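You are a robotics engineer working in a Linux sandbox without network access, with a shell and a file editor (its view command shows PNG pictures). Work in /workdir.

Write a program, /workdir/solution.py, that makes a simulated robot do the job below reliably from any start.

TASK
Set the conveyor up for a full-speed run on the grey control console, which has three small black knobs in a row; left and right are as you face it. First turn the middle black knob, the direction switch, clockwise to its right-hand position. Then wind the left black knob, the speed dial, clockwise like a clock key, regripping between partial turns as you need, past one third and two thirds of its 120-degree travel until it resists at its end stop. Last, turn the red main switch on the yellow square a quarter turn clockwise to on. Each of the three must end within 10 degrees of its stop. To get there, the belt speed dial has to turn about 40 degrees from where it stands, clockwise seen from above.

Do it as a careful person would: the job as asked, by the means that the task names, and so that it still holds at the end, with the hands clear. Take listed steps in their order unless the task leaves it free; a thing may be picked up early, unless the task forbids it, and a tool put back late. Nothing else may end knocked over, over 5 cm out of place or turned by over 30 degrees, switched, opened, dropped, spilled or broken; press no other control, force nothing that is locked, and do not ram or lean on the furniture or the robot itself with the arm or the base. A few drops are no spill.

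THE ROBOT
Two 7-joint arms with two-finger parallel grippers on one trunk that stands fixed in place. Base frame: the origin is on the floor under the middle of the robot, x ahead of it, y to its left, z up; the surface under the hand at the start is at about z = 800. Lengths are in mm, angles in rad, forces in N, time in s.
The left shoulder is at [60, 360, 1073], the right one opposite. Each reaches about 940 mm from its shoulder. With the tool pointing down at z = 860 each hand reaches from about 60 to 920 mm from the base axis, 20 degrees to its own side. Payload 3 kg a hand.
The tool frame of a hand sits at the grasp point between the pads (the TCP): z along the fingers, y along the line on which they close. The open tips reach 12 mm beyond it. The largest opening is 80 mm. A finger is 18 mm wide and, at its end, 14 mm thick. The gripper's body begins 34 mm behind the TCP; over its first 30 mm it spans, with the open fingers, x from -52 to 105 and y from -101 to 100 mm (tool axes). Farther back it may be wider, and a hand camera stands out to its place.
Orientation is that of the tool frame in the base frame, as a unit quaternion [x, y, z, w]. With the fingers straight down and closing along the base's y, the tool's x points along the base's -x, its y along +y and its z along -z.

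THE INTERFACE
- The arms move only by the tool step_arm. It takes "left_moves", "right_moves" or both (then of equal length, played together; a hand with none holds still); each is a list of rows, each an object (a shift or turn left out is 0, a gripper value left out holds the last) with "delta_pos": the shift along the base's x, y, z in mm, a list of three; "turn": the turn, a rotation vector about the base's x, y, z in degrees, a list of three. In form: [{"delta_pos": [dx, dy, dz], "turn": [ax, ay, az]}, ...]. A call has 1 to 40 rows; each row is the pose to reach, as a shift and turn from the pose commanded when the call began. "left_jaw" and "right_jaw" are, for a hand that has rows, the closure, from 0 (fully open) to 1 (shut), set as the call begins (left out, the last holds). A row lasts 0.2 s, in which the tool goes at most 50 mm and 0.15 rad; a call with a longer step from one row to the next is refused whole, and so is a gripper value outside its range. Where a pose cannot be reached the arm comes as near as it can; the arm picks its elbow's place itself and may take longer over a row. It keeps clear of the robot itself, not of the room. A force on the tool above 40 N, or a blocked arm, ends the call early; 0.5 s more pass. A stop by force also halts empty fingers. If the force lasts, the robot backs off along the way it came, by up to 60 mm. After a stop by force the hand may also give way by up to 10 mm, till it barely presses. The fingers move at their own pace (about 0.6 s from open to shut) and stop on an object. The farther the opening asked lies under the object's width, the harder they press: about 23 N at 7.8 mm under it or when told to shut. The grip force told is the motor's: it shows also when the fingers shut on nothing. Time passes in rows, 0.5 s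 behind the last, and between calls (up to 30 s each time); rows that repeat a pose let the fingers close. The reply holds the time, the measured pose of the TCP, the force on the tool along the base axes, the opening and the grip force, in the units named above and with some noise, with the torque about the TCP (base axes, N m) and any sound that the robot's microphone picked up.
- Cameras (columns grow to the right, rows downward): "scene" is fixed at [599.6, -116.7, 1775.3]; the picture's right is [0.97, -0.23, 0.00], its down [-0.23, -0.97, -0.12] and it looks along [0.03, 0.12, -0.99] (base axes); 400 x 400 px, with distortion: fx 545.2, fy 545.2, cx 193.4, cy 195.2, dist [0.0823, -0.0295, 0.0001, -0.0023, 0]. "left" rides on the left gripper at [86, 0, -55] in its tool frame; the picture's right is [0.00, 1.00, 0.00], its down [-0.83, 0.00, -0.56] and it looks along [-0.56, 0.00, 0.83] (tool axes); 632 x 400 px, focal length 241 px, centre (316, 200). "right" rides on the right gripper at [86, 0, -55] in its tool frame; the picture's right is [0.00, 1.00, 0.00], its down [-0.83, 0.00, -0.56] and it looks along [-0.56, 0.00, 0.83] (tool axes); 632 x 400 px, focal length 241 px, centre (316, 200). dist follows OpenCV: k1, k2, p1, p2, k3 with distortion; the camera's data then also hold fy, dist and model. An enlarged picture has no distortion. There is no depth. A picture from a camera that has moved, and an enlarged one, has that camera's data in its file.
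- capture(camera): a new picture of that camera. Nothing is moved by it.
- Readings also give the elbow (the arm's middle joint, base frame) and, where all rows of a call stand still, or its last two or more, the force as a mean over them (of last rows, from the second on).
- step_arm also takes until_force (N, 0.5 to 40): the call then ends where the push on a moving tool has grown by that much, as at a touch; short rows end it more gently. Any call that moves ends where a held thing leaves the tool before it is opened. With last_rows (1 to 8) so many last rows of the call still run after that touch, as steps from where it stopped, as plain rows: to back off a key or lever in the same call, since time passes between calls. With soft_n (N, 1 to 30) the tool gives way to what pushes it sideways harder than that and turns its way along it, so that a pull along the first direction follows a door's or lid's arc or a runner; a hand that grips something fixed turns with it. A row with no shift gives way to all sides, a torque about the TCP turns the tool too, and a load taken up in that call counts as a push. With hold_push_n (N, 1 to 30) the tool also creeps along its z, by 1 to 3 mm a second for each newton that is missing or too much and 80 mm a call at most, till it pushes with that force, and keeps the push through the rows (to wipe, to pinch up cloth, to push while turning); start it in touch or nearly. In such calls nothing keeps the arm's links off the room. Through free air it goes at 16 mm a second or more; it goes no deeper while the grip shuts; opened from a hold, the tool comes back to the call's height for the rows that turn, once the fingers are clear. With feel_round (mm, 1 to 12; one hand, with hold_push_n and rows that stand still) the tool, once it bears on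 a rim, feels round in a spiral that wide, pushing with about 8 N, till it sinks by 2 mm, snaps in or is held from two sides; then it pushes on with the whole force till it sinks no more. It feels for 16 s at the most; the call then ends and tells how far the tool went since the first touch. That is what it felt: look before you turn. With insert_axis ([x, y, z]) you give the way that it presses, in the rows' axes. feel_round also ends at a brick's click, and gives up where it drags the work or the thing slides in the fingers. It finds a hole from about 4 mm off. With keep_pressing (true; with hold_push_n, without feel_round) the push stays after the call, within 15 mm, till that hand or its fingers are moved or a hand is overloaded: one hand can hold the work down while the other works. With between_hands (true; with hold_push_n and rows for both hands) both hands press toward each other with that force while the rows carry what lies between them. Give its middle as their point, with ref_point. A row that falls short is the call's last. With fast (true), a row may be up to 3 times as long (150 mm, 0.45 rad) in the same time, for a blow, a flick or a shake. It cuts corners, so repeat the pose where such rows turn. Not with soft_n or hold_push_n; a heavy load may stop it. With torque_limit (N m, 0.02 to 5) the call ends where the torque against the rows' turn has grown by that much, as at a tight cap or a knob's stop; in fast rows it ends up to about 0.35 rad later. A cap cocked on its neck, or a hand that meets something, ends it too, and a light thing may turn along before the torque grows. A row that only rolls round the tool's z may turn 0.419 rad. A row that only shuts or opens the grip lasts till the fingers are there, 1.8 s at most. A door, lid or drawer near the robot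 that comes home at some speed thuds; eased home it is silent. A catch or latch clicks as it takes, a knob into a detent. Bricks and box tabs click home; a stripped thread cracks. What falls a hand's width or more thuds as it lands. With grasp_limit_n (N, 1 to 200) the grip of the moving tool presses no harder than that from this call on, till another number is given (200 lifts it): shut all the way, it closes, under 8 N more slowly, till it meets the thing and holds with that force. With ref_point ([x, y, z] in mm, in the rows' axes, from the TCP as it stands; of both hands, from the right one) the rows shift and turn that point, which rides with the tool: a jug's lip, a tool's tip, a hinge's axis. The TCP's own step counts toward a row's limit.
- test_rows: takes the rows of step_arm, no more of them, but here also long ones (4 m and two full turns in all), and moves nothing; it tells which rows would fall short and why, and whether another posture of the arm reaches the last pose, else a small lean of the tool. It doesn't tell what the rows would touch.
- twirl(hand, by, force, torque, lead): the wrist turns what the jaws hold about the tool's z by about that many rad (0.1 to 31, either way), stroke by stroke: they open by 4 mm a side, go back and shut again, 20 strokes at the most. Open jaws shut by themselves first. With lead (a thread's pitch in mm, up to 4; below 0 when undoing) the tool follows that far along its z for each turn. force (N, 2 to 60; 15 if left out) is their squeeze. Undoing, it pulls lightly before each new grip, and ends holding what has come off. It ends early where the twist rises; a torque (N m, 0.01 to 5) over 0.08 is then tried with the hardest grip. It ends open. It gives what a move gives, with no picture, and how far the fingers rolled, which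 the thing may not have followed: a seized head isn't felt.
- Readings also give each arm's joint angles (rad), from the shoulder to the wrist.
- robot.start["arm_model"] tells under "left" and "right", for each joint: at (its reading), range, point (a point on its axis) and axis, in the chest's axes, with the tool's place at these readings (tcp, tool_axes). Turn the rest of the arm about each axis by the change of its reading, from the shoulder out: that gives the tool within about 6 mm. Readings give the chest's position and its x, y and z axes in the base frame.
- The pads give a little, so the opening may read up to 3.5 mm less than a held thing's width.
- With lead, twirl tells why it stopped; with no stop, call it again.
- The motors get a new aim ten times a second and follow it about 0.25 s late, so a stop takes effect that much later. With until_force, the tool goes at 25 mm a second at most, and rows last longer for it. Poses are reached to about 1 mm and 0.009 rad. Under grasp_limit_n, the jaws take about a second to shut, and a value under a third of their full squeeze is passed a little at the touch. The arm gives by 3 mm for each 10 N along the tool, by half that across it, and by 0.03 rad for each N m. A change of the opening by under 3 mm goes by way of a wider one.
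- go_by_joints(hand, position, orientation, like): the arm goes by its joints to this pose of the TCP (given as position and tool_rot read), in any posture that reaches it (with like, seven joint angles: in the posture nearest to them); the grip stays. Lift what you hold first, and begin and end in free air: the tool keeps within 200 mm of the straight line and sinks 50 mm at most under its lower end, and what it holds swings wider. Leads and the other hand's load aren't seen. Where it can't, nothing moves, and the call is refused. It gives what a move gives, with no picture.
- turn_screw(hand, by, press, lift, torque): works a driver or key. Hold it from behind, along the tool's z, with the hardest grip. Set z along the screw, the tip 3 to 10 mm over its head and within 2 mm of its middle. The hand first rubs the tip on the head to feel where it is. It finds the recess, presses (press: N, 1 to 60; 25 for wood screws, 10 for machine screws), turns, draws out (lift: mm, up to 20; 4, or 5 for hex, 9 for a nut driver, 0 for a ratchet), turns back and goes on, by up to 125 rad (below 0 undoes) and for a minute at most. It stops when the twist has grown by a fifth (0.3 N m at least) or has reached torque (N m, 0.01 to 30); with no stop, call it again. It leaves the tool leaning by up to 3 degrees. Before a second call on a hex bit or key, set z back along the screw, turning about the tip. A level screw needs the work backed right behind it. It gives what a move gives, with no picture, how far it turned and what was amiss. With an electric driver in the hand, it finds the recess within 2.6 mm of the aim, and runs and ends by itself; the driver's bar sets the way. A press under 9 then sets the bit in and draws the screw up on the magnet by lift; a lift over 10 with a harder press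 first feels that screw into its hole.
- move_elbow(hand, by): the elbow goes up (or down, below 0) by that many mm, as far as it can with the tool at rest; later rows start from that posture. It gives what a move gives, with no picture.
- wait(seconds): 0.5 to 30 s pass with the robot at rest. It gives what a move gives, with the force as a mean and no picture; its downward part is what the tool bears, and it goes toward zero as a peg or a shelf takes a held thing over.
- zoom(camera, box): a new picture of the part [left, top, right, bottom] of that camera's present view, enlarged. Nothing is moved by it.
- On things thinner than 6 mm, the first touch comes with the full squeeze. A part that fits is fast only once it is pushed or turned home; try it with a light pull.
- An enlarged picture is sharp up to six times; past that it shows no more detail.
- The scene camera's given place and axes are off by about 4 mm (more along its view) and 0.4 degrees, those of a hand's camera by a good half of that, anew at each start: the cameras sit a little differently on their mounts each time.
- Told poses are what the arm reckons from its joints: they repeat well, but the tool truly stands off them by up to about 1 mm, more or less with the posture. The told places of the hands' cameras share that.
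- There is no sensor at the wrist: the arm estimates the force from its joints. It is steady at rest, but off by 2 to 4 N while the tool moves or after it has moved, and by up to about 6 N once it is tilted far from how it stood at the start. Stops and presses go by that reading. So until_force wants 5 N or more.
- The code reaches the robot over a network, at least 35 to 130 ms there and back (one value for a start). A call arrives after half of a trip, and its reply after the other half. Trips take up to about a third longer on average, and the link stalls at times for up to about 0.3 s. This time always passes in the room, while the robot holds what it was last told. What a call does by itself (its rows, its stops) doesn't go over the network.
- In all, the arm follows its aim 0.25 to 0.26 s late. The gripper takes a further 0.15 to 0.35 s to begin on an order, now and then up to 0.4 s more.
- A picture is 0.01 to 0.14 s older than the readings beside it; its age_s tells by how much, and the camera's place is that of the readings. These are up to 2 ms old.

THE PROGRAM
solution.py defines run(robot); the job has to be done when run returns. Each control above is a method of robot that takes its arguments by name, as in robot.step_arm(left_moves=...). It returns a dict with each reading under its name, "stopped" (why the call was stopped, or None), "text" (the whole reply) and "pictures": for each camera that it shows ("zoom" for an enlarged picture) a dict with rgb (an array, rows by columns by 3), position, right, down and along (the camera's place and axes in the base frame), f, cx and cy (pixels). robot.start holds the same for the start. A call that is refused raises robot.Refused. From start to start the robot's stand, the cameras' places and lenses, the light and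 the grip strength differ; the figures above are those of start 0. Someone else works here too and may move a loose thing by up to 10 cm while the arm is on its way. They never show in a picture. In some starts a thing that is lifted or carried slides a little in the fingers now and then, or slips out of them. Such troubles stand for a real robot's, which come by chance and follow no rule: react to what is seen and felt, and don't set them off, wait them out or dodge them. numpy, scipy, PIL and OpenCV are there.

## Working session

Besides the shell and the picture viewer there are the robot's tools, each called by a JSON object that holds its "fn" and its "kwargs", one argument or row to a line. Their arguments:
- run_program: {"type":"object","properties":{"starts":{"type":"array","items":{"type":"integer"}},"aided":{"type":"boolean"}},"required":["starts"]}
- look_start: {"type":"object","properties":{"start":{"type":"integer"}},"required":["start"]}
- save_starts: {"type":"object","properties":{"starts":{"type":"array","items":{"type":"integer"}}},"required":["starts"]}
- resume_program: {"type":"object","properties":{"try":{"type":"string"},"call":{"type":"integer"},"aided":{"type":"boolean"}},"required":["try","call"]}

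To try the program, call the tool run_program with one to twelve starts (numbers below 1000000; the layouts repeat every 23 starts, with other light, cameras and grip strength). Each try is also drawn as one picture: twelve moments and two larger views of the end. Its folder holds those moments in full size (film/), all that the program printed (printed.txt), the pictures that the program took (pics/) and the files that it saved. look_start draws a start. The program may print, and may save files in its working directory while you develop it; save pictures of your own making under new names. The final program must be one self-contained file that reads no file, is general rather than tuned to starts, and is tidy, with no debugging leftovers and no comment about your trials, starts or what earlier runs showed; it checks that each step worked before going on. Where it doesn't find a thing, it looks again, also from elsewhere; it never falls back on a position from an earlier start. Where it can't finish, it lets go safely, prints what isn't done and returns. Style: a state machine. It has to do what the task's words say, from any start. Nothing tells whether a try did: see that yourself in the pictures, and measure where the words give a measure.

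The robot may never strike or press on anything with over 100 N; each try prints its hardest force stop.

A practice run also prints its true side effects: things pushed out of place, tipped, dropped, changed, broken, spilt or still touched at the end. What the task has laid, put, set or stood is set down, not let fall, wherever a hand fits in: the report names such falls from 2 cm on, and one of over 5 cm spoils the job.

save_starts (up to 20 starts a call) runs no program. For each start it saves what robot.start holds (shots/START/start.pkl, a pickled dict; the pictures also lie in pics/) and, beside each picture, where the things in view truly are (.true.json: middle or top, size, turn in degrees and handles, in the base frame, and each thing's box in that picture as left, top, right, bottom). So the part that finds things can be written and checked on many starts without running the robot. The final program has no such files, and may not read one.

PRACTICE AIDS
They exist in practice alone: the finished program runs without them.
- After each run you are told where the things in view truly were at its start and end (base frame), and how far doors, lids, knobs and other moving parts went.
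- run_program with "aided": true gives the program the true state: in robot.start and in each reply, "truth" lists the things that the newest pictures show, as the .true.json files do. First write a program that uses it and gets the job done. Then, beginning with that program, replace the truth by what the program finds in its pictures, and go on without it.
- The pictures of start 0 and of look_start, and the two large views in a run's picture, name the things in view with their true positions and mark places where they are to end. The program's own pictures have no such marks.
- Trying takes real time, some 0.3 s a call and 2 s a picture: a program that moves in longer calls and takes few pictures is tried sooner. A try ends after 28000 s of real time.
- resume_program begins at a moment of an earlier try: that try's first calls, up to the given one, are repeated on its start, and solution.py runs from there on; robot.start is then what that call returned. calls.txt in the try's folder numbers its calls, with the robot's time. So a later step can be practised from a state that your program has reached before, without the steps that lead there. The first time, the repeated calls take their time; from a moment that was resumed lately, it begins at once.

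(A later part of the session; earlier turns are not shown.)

{"fn": "run_program", "kwargs": {
  "starts": [101,2402,3517,40213,51877,612345,7020,88881,904412,1290,33333,777001]
}}

```text
start 101: the program ran to its end; ended at 130 s after 63 calls; force stops 0; side effects: none; picture: runs/012_start101/film.png
truly, at the start (base frame, mm): belt direction switch middle [735.0, -125.0, 880.0], turned to -30.0 degrees (shut -30.0, open 30.0); belt speed dial middle [735.0, -50.0, 880.0], turned to -60.0 degrees (shut -60.0, open 60.0); main switch middle [735.0, 25.0, 879.0], turned to 0.0 degrees (shut 0.0, open 90.0); eject button middle [650.0, -265.0, 877.0], slid to -0.0 (shut 0.0, open 3.0); shuttle home button middle [650.0, -215.0, 877.0], slid to -0.0 (shut 0.0, open 3.0); counter zero button middle [650.0, -315.0, 877.0], slid to -0.0 (shut 0.0, open 3.0); rear shuttle send button middle [650.0, -165.0, 877.0], slid to -0.0 (shut 0.0, open 3.0); scratched circuit board middle [525.0, -230.0, 801.0], turned -96.0 degrees; front shuttle send button middle [650.0, -115.0, 877.0], slid to -0.0 (shut 0.0, open 3.0); emergency stop middle [735.0, -290.0, 900.0], slid to 0.0 (shut 0.0, open 8.0); light dial middle [735.0, -200.0, 880.0], turned to 60.0 degrees (shut -60.0, open 60.0); inspect button middle [650.0, -65.0, 877.0], slid to -0.0 (shut 0.0, open 3.0); fuse carrier middle [812.0, -270.0, 946.0], turned -90.0 degrees; belt stop button middle [650.0, -15.0, 877.0], slid to -0.0 (shut 0.0, open 3.0); belt start button middle [650.0, 35.0, 877.0], slid to -0.0 (shut 0.0, open 3.0); front fixture plate middle [790.0, 449.0, 1000.0], slid to 0.0 (shut 0.0, open 932.0)
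truly, at the end (base frame, mm): belt direction switch middle [735.0, -125.0, 880.0], turned to 30.0 degrees (shut -30.0, open 30.0); belt speed dial middle [735.0, -50.0, 880.0], turned to 60.0 degrees (shut -60.0, open 60.0); main switch middle [735.0, 25.0, 879.0], turned to 90.0 degrees (shut 0.0, open 90.0); counter zero button middle [650.0, -315.0, 877.0], slid to -0.0 (shut 0.0, open 3.0); eject button middle [650.0, -265.0, 877.0], slid to -0.0 (shut 0.0, open 3.0); scratched circuit board middle [525.0, -230.0, 801.0], turned -96.0 degrees; shuttle home button middle [650.0, -215.0, 877.0], slid to -0.0 (shut 0.0, open 3.0); front fixture plate middle [790.0, 449.0, 1000.0], slid to 0.0 (shut 0.0, open 932.0); emergency stop middle [735.0, -290.0, 900.0], slid to 0.0 (shut 0.0, open 8.0); rear shuttle send button middle [650.0, -165.0, 877.0], slid to -0.0 (shut 0.0, open 3.0)
truly, parts that move: belt direction switch turns from -30 (shut) to 30 (open) degrees: -30 at the start, -30 to 30 on the way, 30 at the end; belt speed dial turns from -60 (shut) to 60 (open) degrees: -60 at the start, -60 to 60 on the way, 60 at the end; main switch turns from 0 (shut) to 90 (open) degrees: 0 at the start, 0 to 90 on the way, 90 at the end; eject button slides from 0 (shut) to 3 (open) mm: -0 at the start, -0 to -0 on the way, -0 at the end; shuttle home button slides from 0 (shut) to 3 (open) mm: -0 at the start, -0 to -0 on the way, -0 at the end; counter zero button slides from 0 (shut) to 3 (open) mm: -0 at the start, -0 to -0 on the way, -0 at the end; rear shuttle send button slides from 0 (shut) to 3 (open) mm: -0 at the start, -0 to -0 on the way, -0 at the end; front shuttle send button slides from 0 (shut) to 3 (open) mm: -0 at the start, -0 to -0 on the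 way, -0 at the end
Pointers: direction switch -30 of 30, speed dial -60 of 60, main switch -1 of 90
The direction switch resists at its stop.
Pointers: direction switch 30 of 30, speed dial -59 of 60, main switch -2 of 90
The speed dial resists at its stop.
Pointers: direction switch 31 of 30, speed dial 59 of 60, main switch -2 of 90
Pointers: direction switch 30 of 30, speed dial 61 of 60, main switch -1 of 90
The main switch resists at its stop.
Pointers: direction switch 30 of 30, speed dial 61 of 60, main switch 91 of 90
Done: direction switch, speed dial and main switch are at their stops.

start 2402: the program ran to its end; ended at 133 s after 65 calls; force stops 0; side effects: none; picture: runs/012_start2402/film.png
truly, at the start (base frame, mm): belt direction switch middle [685.0, -125.0, 880.0], turned to -30.0 degrees (shut -30.0, open 30.0); belt speed dial middle [685.0, -50.0, 880.0], turned to -60.0 degrees (shut -60.0, open 60.0); main switch middle [685.0, 25.0, 879.0], turned to 0.0 degrees (shut 0.0, open 90.0); emergency stop middle [685.0, -290.0, 900.0], slid to 0.0 (shut 0.0, open 8.0); counter zero button middle [600.0, -315.0, 877.0], slid to -0.0 (shut 0.0, open 3.0); fuse carrier middle [762.0, -270.0, 946.0], turned -90.0 degrees; eject button middle [600.0, -265.0, 877.0], slid to -0.0 (shut 0.0, open 3.0); shuttle home button middle [600.0, -215.0, 877.0], slid to -0.0 (shut 0.0, open 3.0); light dial middle [685.0, -200.0, 880.0], turned to 60.0 degrees (shut -60.0, open 60.0); rear shuttle send button middle [600.0, -165.0, 877.0], slid to -0.0 (shut 0.0, open 3.0); front shuttle send button middle [600.0, -115.0, 877.0], slid to -0.0 (shut 0.0, open 3.0); belt start button middle [600.0, 35.0, 877.0], slid to -0.0 (shut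 0.0, open 3.0); scratched circuit board middle [475.0, -230.0, 801.0], turned -96.0 degrees; front fixture plate middle [740.0, 449.0, 1000.0], slid to 0.0 (shut 0.0, open 932.0); inspect button middle [600.0, -65.0, 877.0], slid to -0.0 (shut 0.0, open 3.0); belt stop button middle [600.0, -15.0, 877.0], slid to -0.0 (shut 0.0, open 3.0)
truly, at the end (base frame, mm): belt direction switch middle [685.0, -125.0, 880.0], turned to 30.0 degrees (shut -30.0, open 30.0); belt speed dial middle [685.0, -50.0, 880.0], turned to 60.0 degrees (shut -60.0, open 60.0); main switch middle [685.0, 25.0, 879.0], turned to 90.0 degrees (shut 0.0, open 90.0); counter zero button middle [600.0, -315.0, 877.0], slid to -0.0 (shut 0.0, open 3.0); eject button middle [600.0, -265.0, 877.0], slid to -0.0 (shut 0.0, open 3.0); shuttle home button middle [600.0, -215.0, 877.0], slid to -0.0 (shut 0.0, open 3.0); front fixture plate middle [740.0, 449.0, 1000.0], slid to 0.0 (shut 0.0, open 932.0); scratched circuit board middle [475.0, -230.0, 801.0], turned -96.0 degrees; emergency stop middle [685.0, -290.0, 900.0], slid to 0.0 (shut 0.0, open 8.0); rear shuttle send button middle [600.0, -165.0, 877.0], slid to -0.0 (shut 0.0, open 3.0); fuse carrier middle [762.0, -270.0, 946.0], turned -90.0 degrees; front shuttle send button middle [600.0, -115.0, 877.0], slid to -0.0 (shut 0.0, open 3.0); light dial middle [685.0, -200.0, 880.0], turned to 60.0 degrees (shut -60.0, open 60.0)
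truly, parts that move: belt direction switch turns from -30 (shut) to 30 (open) degrees: -30 at the start, -30 to 30 on the way, 30 at the end; belt speed dial turns from -60 (shut) to 60 (open) degrees: -60 at the start, -60 to 60 on the way, 60 at the end; main switch turns from 0 (shut) to 90 (open) degrees: 0 at the start, 0 to 90 on the way, 90 at the end; emergency stop slides from 0 (shut) to 8 (open) mm: 0 at the start, 0 to 0 on the way, 0 at the end; counter zero button slides from 0 (shut) to 3 (open) mm: -0 at the start, -0 to -0 on the way, -0 at the end; eject button slides from 0 (shut) to 3 (open) mm: -0 at the start, -0 to -0 on the way, -0 at the end; shuttle home button slides from 0 (shut) to 3 (open) mm: -0 at the start, -0 to -0 on the way, -0 at the end; light dial turns from -60 (shut) to 60 (open) degrees: 60 at the start, 60 to 60 on the way, 60 at the end
Pointers: direction switch -30 of 30, speed dial -60 of 60, main switch -2 of 90
The direction switch resists at its stop.
Pointers: direction switch 30 of 30, speed dial -62 of 60, main switch -2 of 90
The speed dial resists at its stop.
Pointers: direction switch 32 of 30, speed dial 61 of 60, main switch 0 of 90
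Pointers: direction switch 30 of 30, speed dial 60 of 60, main switch -1 of 90
The main switch resists at its stop.
Pointers: direction switch 32 of 30, speed dial 61 of 60, main switch 90 of 90
Done: direction switch, speed dial and main switch are at their stops.

start 3517: the program ran to its end; ended at 126 s after 64 calls; force stops 0; side effects: none; picture: runs/012_start3517/film.png
truly, at the start (base frame, mm): belt direction switch middle [685.0, -75.0, 880.0], turned to -30.0 degrees (shut -30.0, open 30.0); belt speed dial middle [685.0, 0.0, 880.0], turned to -60.0 degrees (shut -60.0, open 60.0); main switch middle [685.0, 75.0, 879.0], turned to 0.0 degrees (shut 0.0, open 90.0); emergency stop middle [685.0, -240.0, 900.0], slid to 0.0 (shut 0.0, open 8.0); counter zero button middle [600.0, -265.0, 877.0], slid to -0.0 (shut 0.0, open 3.0); fuse carrier middle [762.0, -220.0, 946.0], turned -90.0 degrees; eject button middle [600.0, -215.0, 877.0], slid to -0.0 (shut 0.0, open 3.0); shuttle home button middle [600.0, -165.0, 877.0], slid to -0.0 (shut 0.0, open 3.0); light dial middle [685.0, -150.0, 880.0], turned to 60.0 degrees (shut -60.0, open 60.0); rear shuttle send button middle [600.0, -115.0, 877.0], slid to -0.0 (shut 0.0, open 3.0); belt start button middle [600.0, 85.0, 877.0], slid to -0.0 (shut 0.0, open 3.0); front fixture plate middle [740.0, 499.0, 1000.0], slid to 0.0 (shut 0.0, open 932.0); front shuttle send button middle [600.0, -65.0, 877.0], slid to -0.0 (shut 0.0, open 3.0); belt stop button middle [600.0, 35.0, 877.0], slid to -0.0 (shut 0.0, open 3.0); scratched circuit board middle [475.0, -180.0, 801.0], turned -96.0 degrees; inspect button middle [600.0, -15.0, 877.0], slid to -0.0 (shut 0.0, open 3.0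)
truly, at the end (base frame, mm): belt direction switch middle [685.0, -75.0, 880.0], turned to 30.0 degrees (shut -30.0, open 30.0); belt speed dial middle [685.0, 0.0, 880.0], turned to 60.0 degrees (shut -60.0, open 60.0); main switch middle [685.0, 75.0, 879.0], turned to 90.0 degrees (shut 0.0, open 90.0); counter zero button middle [600.0, -265.0, 877.0], slid to -0.0 (shut 0.0, open 3.0); eject button middle [600.0, -215.0, 877.0], slid to -0.0 (shut 0.0, open 3.0); shuttle home button middle [600.0, -165.0, 877.0], slid to -0.0 (shut 0.0, open 3.0); emergency stop middle [685.0, -240.0, 900.0], slid to 0.0 (shut 0.0, open 8.0); scratched circuit board middle [475.0, -180.0, 801.0], turned -96.0 degrees; rear shuttle send button middle [600.0, -115.0, 877.0], slid to -0.0 (shut 0.0, open 3.0); fuse carrier middle [762.0, -220.0, 946.0], turned -90.0 degrees; belt start button middle [600.0, 85.0, 877.0], slid to -0.0 (shut 0.0, open 3.0)
truly, parts that move: belt direction switch turns from -30 (shut) to 30 (open) degrees: -30 at the start, -30 to 30 on the way, 30 at the end; belt speed dial turns from -60 (shut) to 60 (open) degrees: -60 at the start, -60 to 60 on the way, 60 at the end; main switch turns from 0 (shut) to 90 (open) degrees: 0 at the start, 0 to 90 on the way, 90 at the end; emergency stop slides from 0 (shut) to 8 (open) mm: 0 at the start, 0 to 0 on the way, 0 at the end; counter zero button slides from 0 (shut) to 3 (open) mm: -0 at the start, -0 to -0 on the way, -0 at the end; eject button slides from 0 (shut) to 3 (open) mm: -0 at the start, -0 to -0 on the way, -0 at the end; shuttle home button slides from 0 (shut) to 3 (open) mm: -0 at the start, -0 to -0 on the way, -0 at the end; light dial turns from -60 (shut) to 60 (open) degrees: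 60 at the start, 60 to 60 on the way, 60 at the end
Pointers: direction switch -30 of 30, speed dial -58 of 60, main switch -2 of 90
The direction switch resists at its stop.
Pointers: direction switch 29 of 30, speed dial -59 of 60, main switch -3 of 90
The speed dial resists at its stop.
Pointers: direction switch 31 of 30, speed dial 60 of 60, main switch -2 of 90
Pointers: direction switch 30 of 30, speed dial 60 of 60, main switch -1 of 90
The main switch resists at its stop.
Pointers: direction switch 30 of 30, speed dial 60 of 60, main switch 90 of 90
Done: direction switch, speed dial and main switch are at their stops.

start 40213: the program ran to its end; ended at 135 s after 64 calls; force stops 0; side effects: none; picture: runs/012_start40213/film.png
truly, at the start (base frame, mm): belt direction switch middle [735.0, -125.0, 880.0], turned to -30.0 degrees (shut -30.0, open 30.0); belt speed dial middle [735.0, -50.0, 880.0], turned to -60.0 degrees (shut -60.0, open 60.0); main switch middle [735.0, 25.0, 879.0], turned to 0.0 degrees (shut 0.0, open 90.0); belt start button middle [650.0, 35.0, 877.0], slid to -0.0 (shut 0.0, open 3.0); belt stop button middle [650.0, -15.0, 877.0], slid to -0.0 (shut 0.0, open 3.0); eject button middle [650.0, -265.0, 877.0], slid to -0.0 (shut 0.0, open 3.0); inspect button middle [650.0, -65.0, 877.0], slid to -0.0 (shut 0.0, open 3.0); counter zero button middle [650.0, -315.0, 877.0], slid to -0.0 (shut 0.0, open 3.0); shuttle home button middle [650.0, -215.0, 877.0], slid to -0.0 (shut 0.0, open 3.0); rear shuttle send button middle [650.0, -165.0, 877.0], slid to -0.0 (shut 0.0, open 3.0); scratched circuit board middle [525.0, -230.0, 801.0], turned -96.0 degrees; emergency stop middle [735.0, -290.0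, 900.0], slid to 0.0 (shut 0.0, open 8.0); front shuttle send button middle [650.0, -115.0, 877.0], slid to -0.0 (shut 0.0, open 3.0); light dial middle [735.0, -200.0, 880.0], turned to 60.0 degrees (shut -60.0, open 60.0); fuse carrier middle [812.0, -270.0, 946.0], turned -90.0 degrees; front fixture plate middle [790.0, 449.0, 1000.0], slid to 0.0 (shut 0.0, open 932.0)
truly, at the end (base frame, mm): belt direction switch middle [735.0, -125.0, 880.0], turned to 30.0 degrees (shut -30.0, open 30.0); belt speed dial middle [735.0, -50.0, 880.0], turned to 60.0 degrees (shut -60.0, open 60.0); main switch middle [735.0, 25.0, 879.0], turned to 90.0 degrees (shut 0.0, open 90.0); counter zero button middle [650.0, -315.0, 877.0], slid to -0.0 (shut 0.0, open 3.0); eject button middle [650.0, -265.0, 877.0], slid to -0.0 (shut 0.0, open 3.0); scratched circuit board middle [525.0, -230.0, 801.0], turned -96.0 degrees; shuttle home button middle [650.0, -215.0, 877.0], slid to -0.0 (shut 0.0, open 3.0); front fixture plate middle [790.0, 449.0, 1000.0], slid to 0.0 (shut 0.0, open 932.0); emergency stop middle [735.0, -290.0, 900.0], slid to 0.0 (shut 0.0, open 8.0); rear shuttle send button middle [650.0, -165.0, 877.0], slid to -0.0 (shut 0.0, open 3.0)
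truly, parts that move: belt direction switch turns from -30 (shut) to 30 (open) degrees: -30 at the start, -30 to 30 on the way, 30 at the end; belt speed dial turns from -60 (shut) to 60 (open) degrees: -60 at the start, -60 to 60 on the way, 60 at the end; main switch turns from 0 (shut) to 90 (open) degrees: 0 at the start, 0 to 90 on the way, 90 at the end; belt start button slides from 0 (shut) to 3 (open) mm: -0 at the start, -0 to -0 on the way, -0 at the end; belt stop button slides from 0 (shut) to 3 (open) mm: -0 at the start, -0 to -0 on the way, -0 at the end; eject button slides from 0 (shut) to 3 (open) mm: -0 at the start, -0 to -0 on the way, -0 at the end; inspect button slides from 0 (shut) to 3 (open) mm: -0 at the start, -0 to -0 on the way, -0 at the end; counter zero button slides from 0 (shut) to 3 (open) mm: -0 at the start, -0 to -0 on the way, -0 at the end
Pointers: direction switch -30 of 30, speed dial -60 of 60, main switch -2 of 90
The direction switch resists at its stop.
Pointers: direction switch 30 of 30, speed dial -60 of 60, main switch -0 of 90
The speed dial resists at its stop.
Pointers: direction switch 31 of 30, speed dial 61 of 60, main switch -2 of 90
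Pointers: direction switch 32 of 30, speed dial 60 of 60, main switch -0 of 90
The main switch resists at its stop.
Pointers: direction switch 32 of 30, speed dial 60 of 60, main switch 91 of 90
Done: direction switch, speed dial and main switch are at their stops.

start 51877: the program ran to its end; ended at 132 s after 65 calls; force stops 0; side effects: none; picture: runs/012_start51877/film.png
truly, at the start (base frame, mm): belt direction switch middle [685.0, -125.0, 880.0], turned to -30.0 degrees (shut -30.0, open 30.0); belt speed dial middle [685.0, -50.0, 880.0], turned to -60.0 degrees (shut -60.0, open 60.0); main switch middle [685.0, 25.0, 879.0], turned to 0.0 degrees (shut 0.0, open 90.0); eject button middle [600.0, -265.0, 877.0], slid to -0.0 (shut 0.0, open 3.0); counter zero button middle [600.0, -315.0, 877.0], slid to -0.0 (shut 0.0, open 3.0); shuttle home button middle [600.0, -215.0, 877.0], slid to -0.0 (shut 0.0, open 3.0); emergency stop middle [685.0, -290.0, 900.0], slid to 0.0 (shut 0.0, open 8.0); fuse carrier middle [762.0, -270.0, 946.0], turned -90.0 degrees; rear shuttle send button middle [600.0, -165.0, 877.0], slid to -0.0 (shut 0.0, open 3.0); belt start button middle [600.0, 35.0, 877.0], slid to -0.0 (shut 0.0, open 3.0); light dial middle [685.0, -200.0, 880.0], turned to 60.0 degrees (shut -60.0, open 60.0); front fixture plate middle [740.0, 450.0, 1000.0], slid to 0.0 (shut 0.0, open 932.0); front shuttle send button middle [600.0, -115.0, 877.0], slid to -0.0 (shut 0.0, open 3.0); belt stop button middle [600.0, -15.0, 877.0], slid to -0.0 (shut 0.0, open 3.0); scratched circuit board middle [475.0, -230.0, 801.0], turned -96.0 degrees; inspect button middle [600.0, -65.0, 877.0], slid to -0.0 (shut 0.0, open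 3.0)
truly, at the end (base frame, mm): belt direction switch middle [685.0, -125.0, 880.0], turned to 30.0 degrees (shut -30.0, open 30.0); belt speed dial middle [685.0, -50.0, 880.0], turned to 60.0 degrees (shut -60.0, open 60.0); main switch middle [685.0, 25.0, 879.0], turned to 90.0 degrees (shut 0.0, open 90.0); counter zero button middle [600.0, -315.0, 877.0], slid to -0.0 (shut 0.0, open 3.0); eject button middle [600.0, -265.0, 877.0], slid to -0.0 (shut 0.0, open 3.0); shuttle home button middle [600.0, -215.0, 877.0], slid to -0.0 (shut 0.0, open 3.0); front fixture plate middle [740.0, 450.0, 1000.0], slid to 0.0 (shut 0.0, open 932.0); scratched circuit board middle [475.0, -230.0, 801.0], turned -96.0 degrees; emergency stop middle [685.0, -290.0, 900.0], slid to 0.0 (shut 0.0, open 8.0); rear shuttle send button middle [600.0, -165.0, 877.0], slid to -0.0 (shut 0.0, open 3.0); fuse carrier middle [762.0, -270.0, 946.0], turned -90.0 degrees; front shuttle send button middle [600.0, -115.0, 877.0], slid to -0.0 (shut 0.0, open 3.0); light dial middle [685.0, -200.0, 880.0], turned to 60.0 degrees (shut -60.0, open 60.0)
truly, parts that move: belt direction switch turns from -30 (shut) to 30 (open) degrees: -30 at the start, -30 to 30 on the way, 30 at the end; belt speed dial turns from -60 (shut) to 60 (open) degrees: -60 at the start, -60 to 60 on the way, 60 at the end; main switch turns from 0 (shut) to 90 (open) degrees: 0 at the start, 0 to 90 on the way, 90 at the end; eject button slides from 0 (shut) to 3 (open) mm: -0 at the start, -0 to -0 on the way, -0 at the end; counter zero button slides from 0 (shut) to 3 (open) mm: -0 at the start, -0 to -0 on the way, -0 at the end; shuttle home button slides from 0 (shut) to 3 (open) mm: -0 at the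 start, -0 to -0 on the way, -0 at the end; emergency stop slides from 0 (shut) to 8 (open) mm: 0 at the start, 0 to 0 on the way, 0 at the end; rear shuttle send button slides from 0 (shut) to 3 (open) mm: -0 at the start, -0 to -0 on the way, -0 at the end
Pointers: direction switch -29 of 30, speed dial -61 of 60, main switch -2 of 90
The direction switch resists at its stop.
Pointers: direction switch 30 of 30, speed dial -61 of 60, main switch -2 of 90
The speed dial resists at its stop.
Pointers: direction switch 31 of 30, speed dial 61 of 60, main switch -1 of 90
Pointers: direction switch 31 of 30, speed dial 59 of 60, main switch -0 of 90
The main switch resists at its stop.
Pointers: direction switch 31 of 30, speed dial 59 of 60, main switch 90 of 90
Done: direction switch, speed dial and main switch are at their stops.

start 612345: the program ran to its end; ended at 132 s after 64 calls; force stops 0; side effects: none; picture: runs/012_start612345/film.png
truly, at the start (base frame, mm): belt direction switch middle [685.0, -125.0, 880.0], turned to -30.0 degrees (shut -30.0, open 30.0); belt speed dial middle [685.0, -50.0, 880.0], turned to -60.0 degrees (shut -60.0, open 60.0); main switch middle [685.0, 25.0, 879.0], turned to 0.0 degrees (shut 0.0, open 90.0); fuse carrier middle [762.0, -270.0, 946.0], turned -90.0 degrees; emergency stop middle [685.0, -290.0, 900.0], slid to 0.0 (shut 0.0, open 8.0); eject button middle [600.0, -265.0, 877.0], slid to -0.0 (shut 0.0, open 3.0); counter zero button middle [600.0, -315.0, 877.0], slid to -0.0 (shut 0.0, open 3.0); shuttle home button middle [600.0, -215.0, 877.0], slid to -0.0 (shut 0.0, open 3.0); light dial middle [685.0, -200.0, 880.0], turned to 60.0 degrees (shut -60.0, open 60.0); rear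 shuttle send button middle [600.0, -165.0, 877.0], slid to -0.0 (shut 0.0, open 3.0); belt start button middle [600.0, 35.0, 877.0], slid to -0.0 (shut 0.0, open 3.0); front shuttle send button middle [600.0, -115.0, 877.0], slid to -0.0 (shut 0.0, open 3.0); belt stop button middle [600.0, -15.0, 877.0], slid to -0.0 (shut 0.0, open 3.0); inspect button middle [600.0, -65.0, 877.0], slid to -0.0 (shut 0.0, open 3.0); scratched circuit board middle [475.0, -230.0, 801.0], turned -96.0 degrees; front fixture plate middle [740.0, 449.0, 1000.0], slid to 0.0 (shut 0.0, open 932.0)
truly, at the end (base frame, mm): belt direction switch middle [685.0, -125.0, 880.0], turned to 30.0 degrees (shut -30.0, open 30.0); belt speed dial middle [685.0, -50.0, 880.0], turned to 60.0 degrees (shut -60.0, open 60.0); main switch middle [685.0, 25.0, 879.0], turned to 90.0 degrees (shut 0.0, open 90.0); counter zero button middle [600.0, -315.0, 877.0], slid to -0.0 (shut 0.0, open 3.0); eject button middle [600.0, -265.0, 877.0], slid to -0.0 (shut 0.0, open 3.0); shuttle home button middle [600.0, -215.0, 877.0], slid to -0.0 (shut 0.0, open 3.0); front fixture plate middle [740.0, 449.0, 1000.0], slid to 0.0 (shut 0.0, open 932.0); scratched circuit board middle [475.0, -230.0, 801.0], turned -96.0 degrees; emergency stop middle [685.0, -290.0, 900.0], slid to 0.0 (shut 0.0, open 8.0); rear shuttle send button middle [600.0, -165.0, 877.0], slid to -0.0 (shut 0.0, open 3.0); fuse carrier middle [762.0, -270.0, 946.0], turned -90.0 degrees; front shuttle send button middle [600.0, -115.0, 877.0], slid to -0.0 (shut 0.0, open 3.0); light dial middle [685.0, -200.0, 880.0], turned to 60.0 degrees (shut -60.0, open 60.0)
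truly, parts that move: belt direction switch turns from -30 (shut) to 30 (open) degrees: -30 at the start, -30 to 30 on the way, 30 at the end; belt speed dial turns from -60 (shut) to 60 (open) degrees: -60 at the start, -60 to 60 on the way, 60 at the end; main switch turns from 0 (shut) to 90 (open) degrees: 0 at the start, 0 to 90 on the way, 90 at the end; emergency stop slides from 0 (shut) to 8 (open) mm: 0 at the start, 0 to 0 on the way, 0 at the end; eject button slides from 0 (shut) to 3 (open) mm: -0 at the start, -0 to -0 on the way, -0 at the end; counter zero button slides from 0 (shut) to 3 (open) mm: -0 at the start, -0 to -0 on the way, -0 at the end; shuttle home button slides from 0 (shut) to 3 (open) mm: -0 at the start, -0 to -0 on the way, -0 at the end; light dial turns from -60 (shut) to 60 (open) degrees: 60 at the start, 60 to 60 on the way, 60 at the end
Pointers: direction switch -31 of 30, speed dial -59 of 60, main switch -2 of 90
The direction switch resists at its stop.
Pointers: direction switch 30 of 30, speed dial -61 of 60, main switch -2 of 90
The speed dial resists at its stop.
Pointers: direction switch 32 of 30, speed dial 60 of 60, main switch -2 of 90
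Pointers: direction switch 31 of 30, speed dial 59 of 60, main switch -1 of 90
The main switch resists at its stop.
Pointers: direction switch 31 of 30, speed dial 60 of 60, main switch 91 of 90
Done: direction switch, speed dial and main switch are at their stops.

start 7020: the program ran to its end; ended at 130 s after 63 calls; force stops 0; side effects: none; picture: runs/012_start7020/film.png
truly, at the start (base frame, mm): belt direction switch middle [685.0, -75.0, 880.0], turned to -30.0 degrees (shut -30.0, open 30.0); belt speed dial middle [685.0, 0.0, 880.0], turned to -60.0 degrees (shut -60.0, open 60.0); main switch middle [685.0, 75.0, 879.0], turned to 0.0 degrees (shut 0.0, open 90.0); counter zero button middle [600.0, -265.0, 877.0], slid to -0.0 (shut 0.0, open 3.0); belt start button middle [600.0, 85.0, 877.0], slid to -0.0 (shut 0.0, open 3.0); emergency stop middle [685.0, -240.0, 900.0], slid to 0.0 (shut 0.0, open 8.0); eject button middle [600.0, -215.0, 877.0], slid to -0.0 (shut 0.0, open 3.0); fuse carrier middle [762.0, -220.0, 946.0], turned -90.0 degrees; shuttle home button middle [600.0, -165.0, 877.0], slid to -0.0 (shut 0.0, open 3.0); belt stop button middle [600.0, 35.0, 877.0], slid to -0.0 (shut 0.0, open 3.0); rear shuttle send button middle [600.0, -115.0, 877.0], slid to -0.0 (shut 0.0, open 3.0); light dial middle [685.0, -150.0, 880.0], turned to 60.0 degrees (shut -60.0, open 60.0); front fixture plate middle [740.0, 500.0, 1000.0], slid to 0.0 (shut 0.0, open 932.0); front shuttle send button middle [600.0, -65.0, 877.0], slid to -0.0 (shut 0.0, open 3.0); inspect button middle [600.0, -15.0, 877.0], slid to -0.0 (shut 0.0, open 3.0); scratched circuit board middle [475.0, -180.0, 801.0], turned -96.0 degrees
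truly, at the end (base frame, mm): belt direction switch middle [685.0, -75.0, 880.0], turned to 30.0 degrees (shut -30.0, open 30.0); belt speed dial middle [685.0, 0.0, 880.0], turned to 60.0 degrees (shut -60.0, open 60.0); main switch middle [685.0, 75.0, 879.0], turned to 90.0 degrees (shut 0.0, open 90.0); counter zero button middle [600.0, -265.0, 877.0], slid to -0.0 (shut 0.0, open 3.0); eject button middle [600.0, -215.0, 877.0], slid to -0.0 (shut 0.0, open 3.0); front fixture plate middle [740.0, 500.0, 1000.0], slid to 0.0 (shut 0.0, open 932.0); shuttle home button middle [600.0, -165.0, 877.0], slid to -0.0 (shut 0.0, open 3.0); emergency stop middle [685.0, -240.0, 900.0], slid to 0.0 (shut 0.0, open 8.0); scratched circuit board middle [475.0, -180.0, 801.0], turned -96.0 degrees; rear shuttle send button middle [600.0, -115.0, 877.0], slid to -0.0 (shut 0.0, open 3.0); fuse carrier middle [762.0, -220.0, 946.0], turned -90.0 degrees; belt start button middle [600.0, 85.0, 877.0], slid to -0.0 (shut 0.0, open 3.0)
truly, parts that move: belt direction switch turns from -30 (shut) to 30 (open) degrees: -30 at the start, -30 to 30 on the way, 30 at the end; belt speed dial turns from -60 (shut) to 60 (open) degrees: -60 at the start, -60 to 60 on the way, 60 at the end; main switch turns from 0 (shut) to 90 (open) degrees: 0 at the start, 0 to 90 on the way, 90 at the end; counter zero button slides from 0 (shut) to 3 (open) mm: -0 at the start, -0 to -0 on the way, -0 at the end; belt start button slides from 0 (shut) to 3 (open) mm: -0 at the start, -0 to -0 on the way, -0 at the end; emergency stop slides from 0 (shut) to 8 (open) mm: 0 at the start, 0 to 0 on the way, 0 at the end; eject button slides from 0 (shut) to 3 (open) mm: -0 at the start, -0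 to -0 on the way, -0 at the end; shuttle home button slides from 0 (shut) to 3 (open) mm: -0 at the start, -0 to -0 on the way, -0 at the end
Pointers: direction switch -30 of 30, speed dial -60 of 60, main switch -2 of 90
The direction switch resists at its stop.
Pointers: direction switch 30 of 30, speed dial -60 of 60, main switch -1 of 90
The speed dial resists at its stop.
Pointers: direction switch 31 of 30, speed dial 60 of 60, main switch -1 of 90
Pointers: direction switch 32 of 30, speed dial 61 of 60, main switch -2 of 90
The main switch resists at its stop.
Pointers: direction switch 32 of 30, speed dial 59 of 60, main switch 90 of 90
Done: direction switch, speed dial and main switch are at their stops.

start 88881: the program ran to its end; ended at 132 s after 63 calls; force stops 0; side effects: none; picture: runs/012_start88881/film.png
truly, at the start (base frame, mm): belt direction switch middle [735.0, -125.0, 880.0], turned to -30.0 degrees (shut -30.0, open 30.0); belt speed dial middle [735.0, -50.0, 880.0], turned to -60.0 degrees (shut -60.0, open 60.0); main switch middle [735.0, 25.0, 879.0], turned to 0.0 degrees (shut 0.0, open 90.0); shuttle home button middle [650.0, -215.0, 877.0], slid to -0.0 (shut 0.0, open 3.0); rear shuttle send button middle [650.0, -165.0, 877.0], slid to -0.0 (shut 0.0, open 3.0); eject button middle [650.0, -265.0, 877.0], slid to -0.0 (shut 0.0, open 3.0); belt start button middle [650.0, 35.0, 877.0], slid to -0.0 (shut 0.0, open 3.0); front shuttle send button middle [650.0, -115.0, 877.0], slid to -0.0 (shut 0.0, open 3.0); counter zero button middle [650.0, -315.0, 877.0], slid to -0.0 (shut 0.0, open 3.0); scratched circuit board middle [525.0, -230.0, 801.0], turned -96.0 degrees; belt stop button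 middle [650.0, -15.0, 877.0], slid to -0.0 (shut 0.0, open 3.0); inspect button middle [650.0, -65.0, 877.0], slid to -0.0 (shut 0.0, open 3.0); emergency stop middle [735.0, -290.0, 900.0], slid to 0.0 (shut 0.0, open 8.0); light dial middle [735.0, -200.0, 880.0], turned to 60.0 degrees (shut -60.0, open 60.0); fuse carrier middle [812.0, -270.0, 946.0], turned -90.0 degrees; front fixture plate middle [790.0, 449.0, 1000.0], slid to 0.0 (shut 0.0, open 932.0)
truly, at the end (base frame, mm): belt direction switch middle [735.0, -125.0, 880.0], turned to 30.0 degrees (shut -30.0, open 30.0); belt speed dial middle [735.0, -50.0, 880.0], turned to 60.0 degrees (shut -60.0, open 60.0); main switch middle [735.0, 25.0, 879.0], turned to 90.0 degrees (shut 0.0, open 90.0); counter zero button middle [650.0, -315.0, 877.0], slid to -0.0 (shut 0.0, open 3.0); eject button middle [650.0, -265.0, 877.0], slid to -0.0 (shut 0.0, open 3.0); scratched circuit board middle [525.0, -230.0, 801.0], turned -96.0 degrees; shuttle home button middle [650.0, -215.0, 877.0], slid to -0.0 (shut 0.0, open 3.0); front fixture plate middle [790.0, 449.0, 1000.0], slid to 0.0 (shut 0.0, open 932.0); emergency stop middle [735.0, -290.0, 900.0], slid to 0.0 (shut 0.0, open 8.0); rear shuttle send button middle [650.0, -165.0, 877.0], slid to -0.0 (shut 0.0, open 3.0)
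truly, parts that move: belt direction switch turns from -30 (shut) to 30 (open) degrees: -30 at the start, -30 to 30 on the way, 30 at the end; belt speed dial turns from -60 (shut) to 60 (open) degrees: -60 at the start, -60 to 60 on the way, 60 at the end; main switch turns from 0 (shut) to 90 (open) degrees: 0 at the start, 0 to 90 on the way, 90 at the end; shuttle home button slides from 0 (shut) to 3 (open) mm: -0 at the start, -0 to -0 on the way, -0 at the end; rear shuttle send button slides from 0 (shut) to 3 (open) mm: -0 at the start, -0 to -0 on the way, -0 at the end; eject button slides from 0 (shut) to 3 (open) mm: -0 at the start, -0 to -0 on the way, -0 at the end; belt start button slides from 0 (shut) to 3 (open) mm: -0 at the start, -0 to -0 on the way, -0 at the end; front shuttle send button slides from 0 (shut) to 3 (open) mm: -0 at the start, -0 to -0 on the way, -0 at the end
Pointers: direction switch -31 of 30, speed dial -59 of 60, main switch -2 of 90
The direction switch resists at its stop.
Pointers: direction switch 31 of 30, speed dial -60 of 60, main switch -1 of 90
The speed dial resists at its stop.
Pointers: direction switch 32 of 30, speed dial 59 of 60, main switch -2 of 90
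Pointers: direction switch 30 of 30, speed dial 60 of 60, main switch -1 of 90
The main switch resists at its stop.
Pointers: direction switch 31 of 30, speed dial 60 of 60, main switch 91 of 90
Done: direction switch, speed dial and main switch are at their stops.

start 904412: the program ran to its end; ended at 137 s after 65 calls; force stops 0; side effects: none; picture: runs/012_start904412/film.png
truly, at the start (base frame, mm): belt direction switch middle [735.0, -125.0, 880.0], turned to -30.0 degrees (shut -30.0, open 30.0); belt speed dial middle [735.0, -50.0, 880.0], turned to -60.0 degrees (shut -60.0, open 60.0); main switch middle [735.0, 25.0, 879.0], turned to 0.0 degrees (shut 0.0, open 90.0); counter zero button middle [650.0, -315.0, 877.0], slid to -0.0 (shut 0.0, open 3.0); eject button middle [650.0, -265.0, 877.0], slid to -0.0 (shut 0.0, open 3.0); belt start button middle [650.0, 35.0, 877.0], slid to -0.0 (shut 0.0, open 3.0); shuttle home button middle [650.0, -215.0, 877.0], slid to -0.0 (shut 0.0, open 3.0); front fixture plate middle [790.0, 449.0, 1000.0], slid to 0.0 (shut 0.0, open 932.0); emergency stop middle [735.0, -290.0, 900.0], slid to 0.0 (shut 0.0, open 8.0); rear shuttle send button middle [650.0, -165.0, 877.0], slid to -0.0 (shut 0.0, open 3.0); belt stop button middle [650.0, -15.0, 877.0], slid to -0.0 (shut 0.0, open 3.0); scratched circuit board middle [525.0, -230.0, 801.0], turned -96.0 degrees; front shuttle send button middle [650.0, -115.0, 877.0], slid to -0.0 (shut 0.0, open 3.0); fuse carrier middle [812.0, -270.0, 946.0], turned -90.0 degrees; light dial middle [735.0, -200.0, 880.0], turned to 60.0 degrees (shut -60.0, open 60.0); inspect button middle [650.0, -65.0, 877.0], slid to -0.0 (shut 0.0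, open 3.0)
truly, at the end (base frame, mm): belt direction switch middle [735.0, -125.0, 880.0], turned to 30.0 degrees (shut -30.0, open 30.0); belt speed dial middle [735.0, -50.0, 880.0], turned to 60.0 degrees (shut -60.0, open 60.0); main switch middle [735.0, 25.0, 879.0], turned to 90.0 degrees (shut 0.0, open 90.0); counter zero button middle [650.0, -315.0, 877.0], slid to -0.0 (shut 0.0, open 3.0); eject button middle [650.0, -265.0, 877.0], slid to -0.0 (shut 0.0, open 3.0); scratched circuit board middle [525.0, -230.0, 801.0], turned -96.0 degrees; shuttle home button middle [650.0, -215.0, 877.0], slid to -0.0 (shut 0.0, open 3.0); front fixture plate middle [790.0, 449.0, 1000.0], slid to 0.0 (shut 0.0, open 932.0); emergency stop middle [735.0, -290.0, 900.0], slid to 0.0 (shut 0.0, open 8.0); rear shuttle send button middle [650.0, -165.0, 877.0], slid to -0.0 (shut 0.0, open 3.0)
truly, parts that move: belt direction switch turns from -30 (shut) to 30 (open) degrees: -30 at the start, -30 to 30 on the way, 30 at the end; belt speed dial turns from -60 (shut) to 60 (open) degrees: -60 at the start, -60 to 60 on the way, 60 at the end; main switch turns from 0 (shut) to 90 (open) degrees: 0 at the start, 0 to 90 on the way, 90 at the end; counter zero button slides from 0 (shut) to 3 (open) mm: -0 at the start, -0 to -0 on the way, -0 at the end; eject button slides from 0 (shut) to 3 (open) mm: -0 at the start, -0 to -0 on the way, -0 at the end; belt start button slides from 0 (shut) to 3 (open) mm: -0 at the start, -0 to -0 on the way, -0 at the end; shuttle home button slides from 0 (shut) to 3 (open) mm: -0 at the start, -0 to -0 on the way, -0 at the end; front fixture plate slides from 0 (shut) to 932 (open) mm: 0 at the start, 0 to 0 on the way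, 0 at the end
Pointers: direction switch -31 of 30, speed dial -60 of 60, main switch -1 of 90
The direction switch resists at its stop.
Pointers: direction switch 30 of 30, speed dial -59 of 60, main switch -2 of 90
The speed dial resists at its stop.
Pointers: direction switch 32 of 30, speed dial 59 of 60, main switch -1 of 90
Pointers: direction switch 32 of 30, speed dial 60 of 60, main switch -1 of 90
The main switch resists at its stop.
Pointers: direction switch 32 of 30, speed dial 59 of 60, main switch 91 of 90
Done: direction switch, speed dial and main switch are at their stops.

start 1290: the program ran to its end; ended at 132 s after 65 calls; force stops 0; side effects: none; picture: runs/012_start1290/film.png
truly, at the start (base frame, mm): belt direction switch middle [685.0, -75.0, 880.0], turned to -30.0 degrees (shut -30.0, open 30.0); belt speed dial middle [685.0, 0.0, 880.0], turned to -60.0 degrees (shut -60.0, open 60.0); main switch middle [685.0, 75.0, 879.0], turned to 0.0 degrees (shut 0.0, open 90.0); eject button middle [600.0, -215.0, 877.0], slid to -0.0 (shut 0.0, open 3.0); counter zero button middle [600.0, -265.0, 877.0], slid to -0.0 (shut 0.0, open 3.0); shuttle home button middle [600.0, -165.0, 877.0], slid to -0.0 (shut 0.0, open 3.0); belt start button middle [600.0, 85.0, 877.0], slid to -0.0 (shut 0.0, open 3.0); rear shuttle send button middle [600.0, -115.0, 877.0], slid to -0.0 (shut 0.0, open 3.0); emergency stop middle [685.0, -240.0, 900.0], slid to 0.0 (shut 0.0, open 8.0); belt stop button middle [600.0, 35.0, 877.0], slid to -0.0 (shut 0.0, open 3.0); fuse carrier middle [762.0, -220.0, 946.0], turned -90.0 degrees; front shuttle send button middle [600.0, -65.0, 877.0], slid to -0.0 (shut 0.0, open 3.0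); light dial middle [685.0, -150.0, 880.0], turned to 60.0 degrees (shut -60.0, open 60.0); scratched circuit board middle [475.0, -180.0, 801.0], turned -96.0 degrees; inspect button middle [600.0, -15.0, 877.0], slid to -0.0 (shut 0.0, open 3.0); front fixture plate middle [740.0, 499.0, 1000.0], slid to 0.0 (shut 0.0, open 932.0)
truly, at the end (base frame, mm): belt direction switch middle [685.0, -75.0, 880.0], turned to 30.0 degrees (shut -30.0, open 30.0); belt speed dial middle [685.0, 0.0, 880.0], turned to 60.0 degrees (shut -60.0, open 60.0); main switch middle [685.0, 75.0, 879.0], turned to 90.0 degrees (shut 0.0, open 90.0); counter zero button middle [600.0, -265.0, 877.0], slid to -0.0 (shut 0.0, open 3.0); eject button middle [600.0, -215.0, 877.0], slid to -0.0 (shut 0.0, open 3.0); front fixture plate middle [740.0, 499.0, 1000.0], slid to 0.0 (shut 0.0, open 932.0); shuttle home button middle [600.0, -165.0, 877.0], slid to -0.0 (shut 0.0, open 3.0); emergency stop middle [685.0, -240.0, 900.0], slid to 0.0 (shut 0.0, open 8.0); scratched circuit board middle [475.0, -180.0, 801.0], turned -96.0 degrees; rear shuttle send button middle [600.0, -115.0, 877.0], slid to -0.0 (shut 0.0, open 3.0); fuse carrier middle [762.0, -220.0, 946.0], turned -90.0 degrees; belt start button middle [600.0, 85.0, 877.0], slid to -0.0 (shut 0.0, open 3.0)
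truly, parts that move: belt direction switch turns from -30 (shut) to 30 (open) degrees: -30 at the start, -30 to 30 on the way, 30 at the end; belt speed dial turns from -60 (shut) to 60 (open) degrees: -60 at the start, -60 to 60 on the way, 60 at the end; main switch turns from 0 (shut) to 90 (open) degrees: 0 at the start, 0 to 90 on the way, 90 at the end; eject button slides from 0 (shut) to 3 (open) mm: -0 at the start, -0 to -0 on the way, -0 at the end; counter zero button slides from 0 (shut) to 3 (open) mm: -0 at the start, -0 to -0 on the way, -0 at the end; shuttle home button slides from 0 (shut) to 3 (open) mm: -0 at the start, -0 to -0 on the way, -0 at the end; belt start button slides from 0 (shut) to 3 (open) mm: -0 at the start, -0 to -0 on the way, -0 at the end; rear shuttle send button slides from 0 (shut) to 3 (open) mm: -0 at the start, -0 to -0 on the way, -0 at the end
Pointers: direction switch -30 of 30, speed dial -60 of 60, main switch -1 of 90
The direction switch resists at its stop.
Pointers: direction switch 31 of 30, speed dial -61 of 60, main switch -1 of 90
The speed dial resists at its stop.
Pointers: direction switch 33 of 30, speed dial 61 of 60, main switch -2 of 90
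Pointers: direction switch 30 of 30, speed dial 59 of 60, main switch -1 of 90
The main switch resists at its stop.
Pointers: direction switch 31 of 30, speed dial 59 of 60, main switch 91 of 90
Done: direction switch, speed dial and main switch are at their stops.

start 33333: the program ran to its end; ended at 133 s after 64 calls; force stops 0; side effects: none; picture: runs/012_start33333/film.png
truly, at the start (base frame, mm): belt direction switch middle [735.0, -125.0, 880.0], turned to -30.0 degrees (shut -30.0, open 30.0); belt speed dial middle [735.0, -50.0, 880.0], turned to -60.0 degrees (shut -60.0, open 60.0); main switch middle [735.0, 25.0, 879.0], turned to 0.0 degrees (shut 0.0, open 90.0); eject button middle [650.0, -265.0, 877.0], slid to -0.0 (shut 0.0, open 3.0); shuttle home button middle [650.0, -215.0, 877.0], slid to -0.0 (shut 0.0, open 3.0); counter zero button middle [650.0, -315.0, 877.0], slid to -0.0 (shut 0.0, open 3.0); rear shuttle send button middle [650.0, -165.0, 877.0], slid to -0.0 (shut 0.0, open 3.0); front shuttle send button middle [650.0, -115.0, 877.0], slid to -0.0 (shut 0.0, open 3.0); emergency stop middle [735.0, -290.0, 900.0], slid to 0.0 (shut 0.0, open 8.0); scratched circuit board middle [525.0, -230.0, 801.0], turned -96.0 degrees; light dial middle [735.0, -200.0, 880.0], turned to 60.0 degrees (shut -60.0, open 60.0); inspect button middle [650.0, -65.0, 877.0], slid to -0.0 (shut 0.0, open 3.0); fuse carrier middle [812.0, -270.0, 946.0], turned -90.0 degrees; belt start button middle [650.0, 35.0, 877.0], slid to -0.0 (shut 0.0, open 3.0); front fixture plate middle [790.0, 449.0, 1000.0], slid to 0.0 (shut 0.0, open 932.0); belt stop button middle [650.0, -15.0, 877.0], slid to -0.0 (shut 0.0, open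 3.0)
truly, at the end (base frame, mm): belt direction switch middle [735.0, -125.0, 880.0], turned to 30.0 degrees (shut -30.0, open 30.0); belt speed dial middle [735.0, -50.0, 880.0], turned to 60.0 degrees (shut -60.0, open 60.0); main switch middle [735.0, 25.0, 879.0], turned to 89.9 degrees (shut 0.0, open 90.0); counter zero button middle [650.0, -315.0, 877.0], slid to -0.0 (shut 0.0, open 3.0); eject button middle [650.0, -265.0, 877.0], slid to -0.0 (shut 0.0, open 3.0); scratched circuit board middle [525.0, -230.0, 801.0], turned -96.0 degrees; shuttle home button middle [650.0, -215.0, 877.0], slid to -0.0 (shut 0.0, open 3.0); front fixture plate middle [790.0, 449.0, 1000.0], slid to 0.0 (shut 0.0, open 932.0); emergency stop middle [735.0, -290.0, 900.0], slid to 0.0 (shut 0.0, open 8.0); rear shuttle send button middle [650.0, -165.0, 877.0], slid to -0.0 (shut 0.0, open 3.0)
truly, parts that move: belt direction switch turns from -30 (shut) to 30 (open) degrees: -30 at the start, -30 to 30 on the way, 30 at the end; belt speed dial turns from -60 (shut) to 60 (open) degrees: -60 at the start, -60 to 60 on the way, 60 at the end; main switch turns from 0 (shut) to 90 (open) degrees: 0 at the start, 0 to 90 on the way, 89.9 at the end; eject button slides from 0 (shut) to 3 (open) mm: -0 at the start, -0 to -0 on the way, -0 at the end; shuttle home button slides from 0 (shut) to 3 (open) mm: -0 at the start, -0 to -0 on the way, -0 at the end; counter zero button slides from 0 (shut) to 3 (open) mm: -0 at the start, -0 to -0 on the way, -0 at the end; rear shuttle send button slides from 0 (shut) to 3 (open) mm: -0 at the start, -0 to -0 on the way, -0 at the end; front shuttle send button slides from 0 (shut) to 3 (open) mm: -0 at the start, -0 to -0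 on the way, -0 at the end
Pointers: direction switch -30 of 30, speed dial -60 of 60, main switch -1 of 90
The direction switch resists at its stop.
Pointers: direction switch 31 of 30, speed dial -59 of 60, main switch -1 of 90
The speed dial resists at its stop.
Pointers: direction switch 32 of 30, speed dial 60 of 60, main switch -3 of 90
Pointers: direction switch 31 of 30, speed dial 60 of 60, main switch 0 of 90
The main switch resists at its stop.
Pointers: direction switch 32 of 30, speed dial 60 of 60, main switch 91 of 90
Done: direction switch, speed dial and main switch are at their stops.

start 777001: the program ran to its end; ended at 129 s after 65 calls; force stops 0; side effects: none; picture: runs/012_start777001/film.png
truly, at the start (base frame, mm): belt direction switch middle [685.0, -75.0, 880.0], turned to -30.0 degrees (shut -30.0, open 30.0); belt speed dial middle [685.0, 0.0, 880.0], turned to -60.0 degrees (shut -60.0, open 60.0); main switch middle [685.0, 75.0, 879.0], turned to 0.0 degrees (shut 0.0, open 90.0); eject button middle [600.0, -215.0, 877.0], slid to -0.0 (shut 0.0, open 3.0); counter zero button middle [600.0, -265.0, 877.0], slid to -0.0 (shut 0.0, open 3.0); shuttle home button middle [600.0, -165.0, 877.0], slid to -0.0 (shut 0.0, open 3.0); rear shuttle send button middle [600.0, -115.0, 877.0], slid to -0.0 (shut 0.0, open 3.0); emergency stop middle [685.0, -240.0, 900.0], slid to 0.0 (shut 0.0, open 8.0); scratched circuit board middle [475.0, -180.0, 801.0], turned -96.0 degrees; front shuttle send button middle [600.0, -65.0, 877.0], slid to -0.0 (shut 0.0, open 3.0); light dial middle [685.0, -150.0, 880.0], turned to 60.0 degrees (shut -60.0, open 60.0); front fixture plate middle [740.0, 499.0, 1000.0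], slid to 0.0 (shut 0.0, open 932.0); fuse carrier middle [762.0, -220.0, 946.0], turned -90.0 degrees; inspect button middle [600.0, -15.0, 877.0], slid to -0.0 (shut 0.0, open 3.0); belt start button middle [600.0, 85.0, 877.0], slid to -0.0 (shut 0.0, open 3.0); belt stop button middle [600.0, 35.0, 877.0], slid to -0.0 (shut 0.0, open 3.0)
truly, at the end (base frame, mm): belt direction switch middle [685.0, -75.0, 880.0], turned to 30.0 degrees (shut -30.0, open 30.0); belt speed dial middle [685.0, 0.0, 880.0], turned to 60.0 degrees (shut -60.0, open 60.0); main switch middle [685.0, 75.0, 879.0], turned to 90.0 degrees (shut 0.0, open 90.0); counter zero button middle [600.0, -265.0, 877.0], slid to -0.0 (shut 0.0, open 3.0); eject button middle [600.0, -215.0, 877.0], slid to -0.0 (shut 0.0, open 3.0); shuttle home button middle [600.0, -165.0, 877.0], slid to -0.0 (shut 0.0, open 3.0); emergency stop middle [685.0, -240.0, 900.0], slid to 0.0 (shut 0.0, open 8.0); scratched circuit board middle [475.0, -180.0, 801.0], turned -96.0 degrees; rear shuttle send button middle [600.0, -115.0, 877.0], slid to -0.0 (shut 0.0, open 3.0); fuse carrier middle [762.0, -220.0, 946.0], turned -90.0 degrees; belt start button middle [600.0, 85.0, 877.0], slid to -0.0 (shut 0.0, open 3.0)
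truly, parts that move: belt direction switch turns from -30 (shut) to 30 (open) degrees: -30 at the start, -30 to 30 on the way, 30 at the end; belt speed dial turns from -60 (shut) to 60 (open) degrees: -60 at the start, -60 to 60 on the way, 60 at the end; main switch turns from 0 (shut) to 90 (open) degrees: 0 at the start, 0 to 90 on the way, 90 at the end; eject button slides from 0 (shut) to 3 (open) mm: -0 at the start, -0 to -0 on the way, -0 at the end; counter zero button slides from 0 (shut) to 3 (open) mm: -0 at the start, -0 to -0 on the way, -0 at the end; shuttle home button slides from 0 (shut) to 3 (open) mm: -0 at the start, -0 to -0 on the way, -0 at the end; rear shuttle send button slides from 0 (shut) to 3 (open) mm: -0 at the start, -0 to -0 on the way, -0 at the end; emergency stop slides from 0 (shut) to 8 (open) mm: 0 at the start, 0 to 0 on the way, 0 at the end
Pointers: direction switch -32 of 30, speed dial -61 of 60, main switch -2 of 90
The direction switch resists at its stop.
Pointers: direction switch 31 of 30, speed dial -61 of 60, main switch -1 of 90
The speed dial resists at its stop.
Pointers: direction switch 32 of 30, speed dial 61 of 60, main switch -1 of 90
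Pointers: direction switch 29 of 30, speed dial 59 of 60, main switch -1 of 90
The main switch resists at its stop.
Pointers: direction switch 31 of 30, speed dial 59 of 60, main switch 91 of 90
Done: direction switch, speed dial and main switch are at their stops.
```

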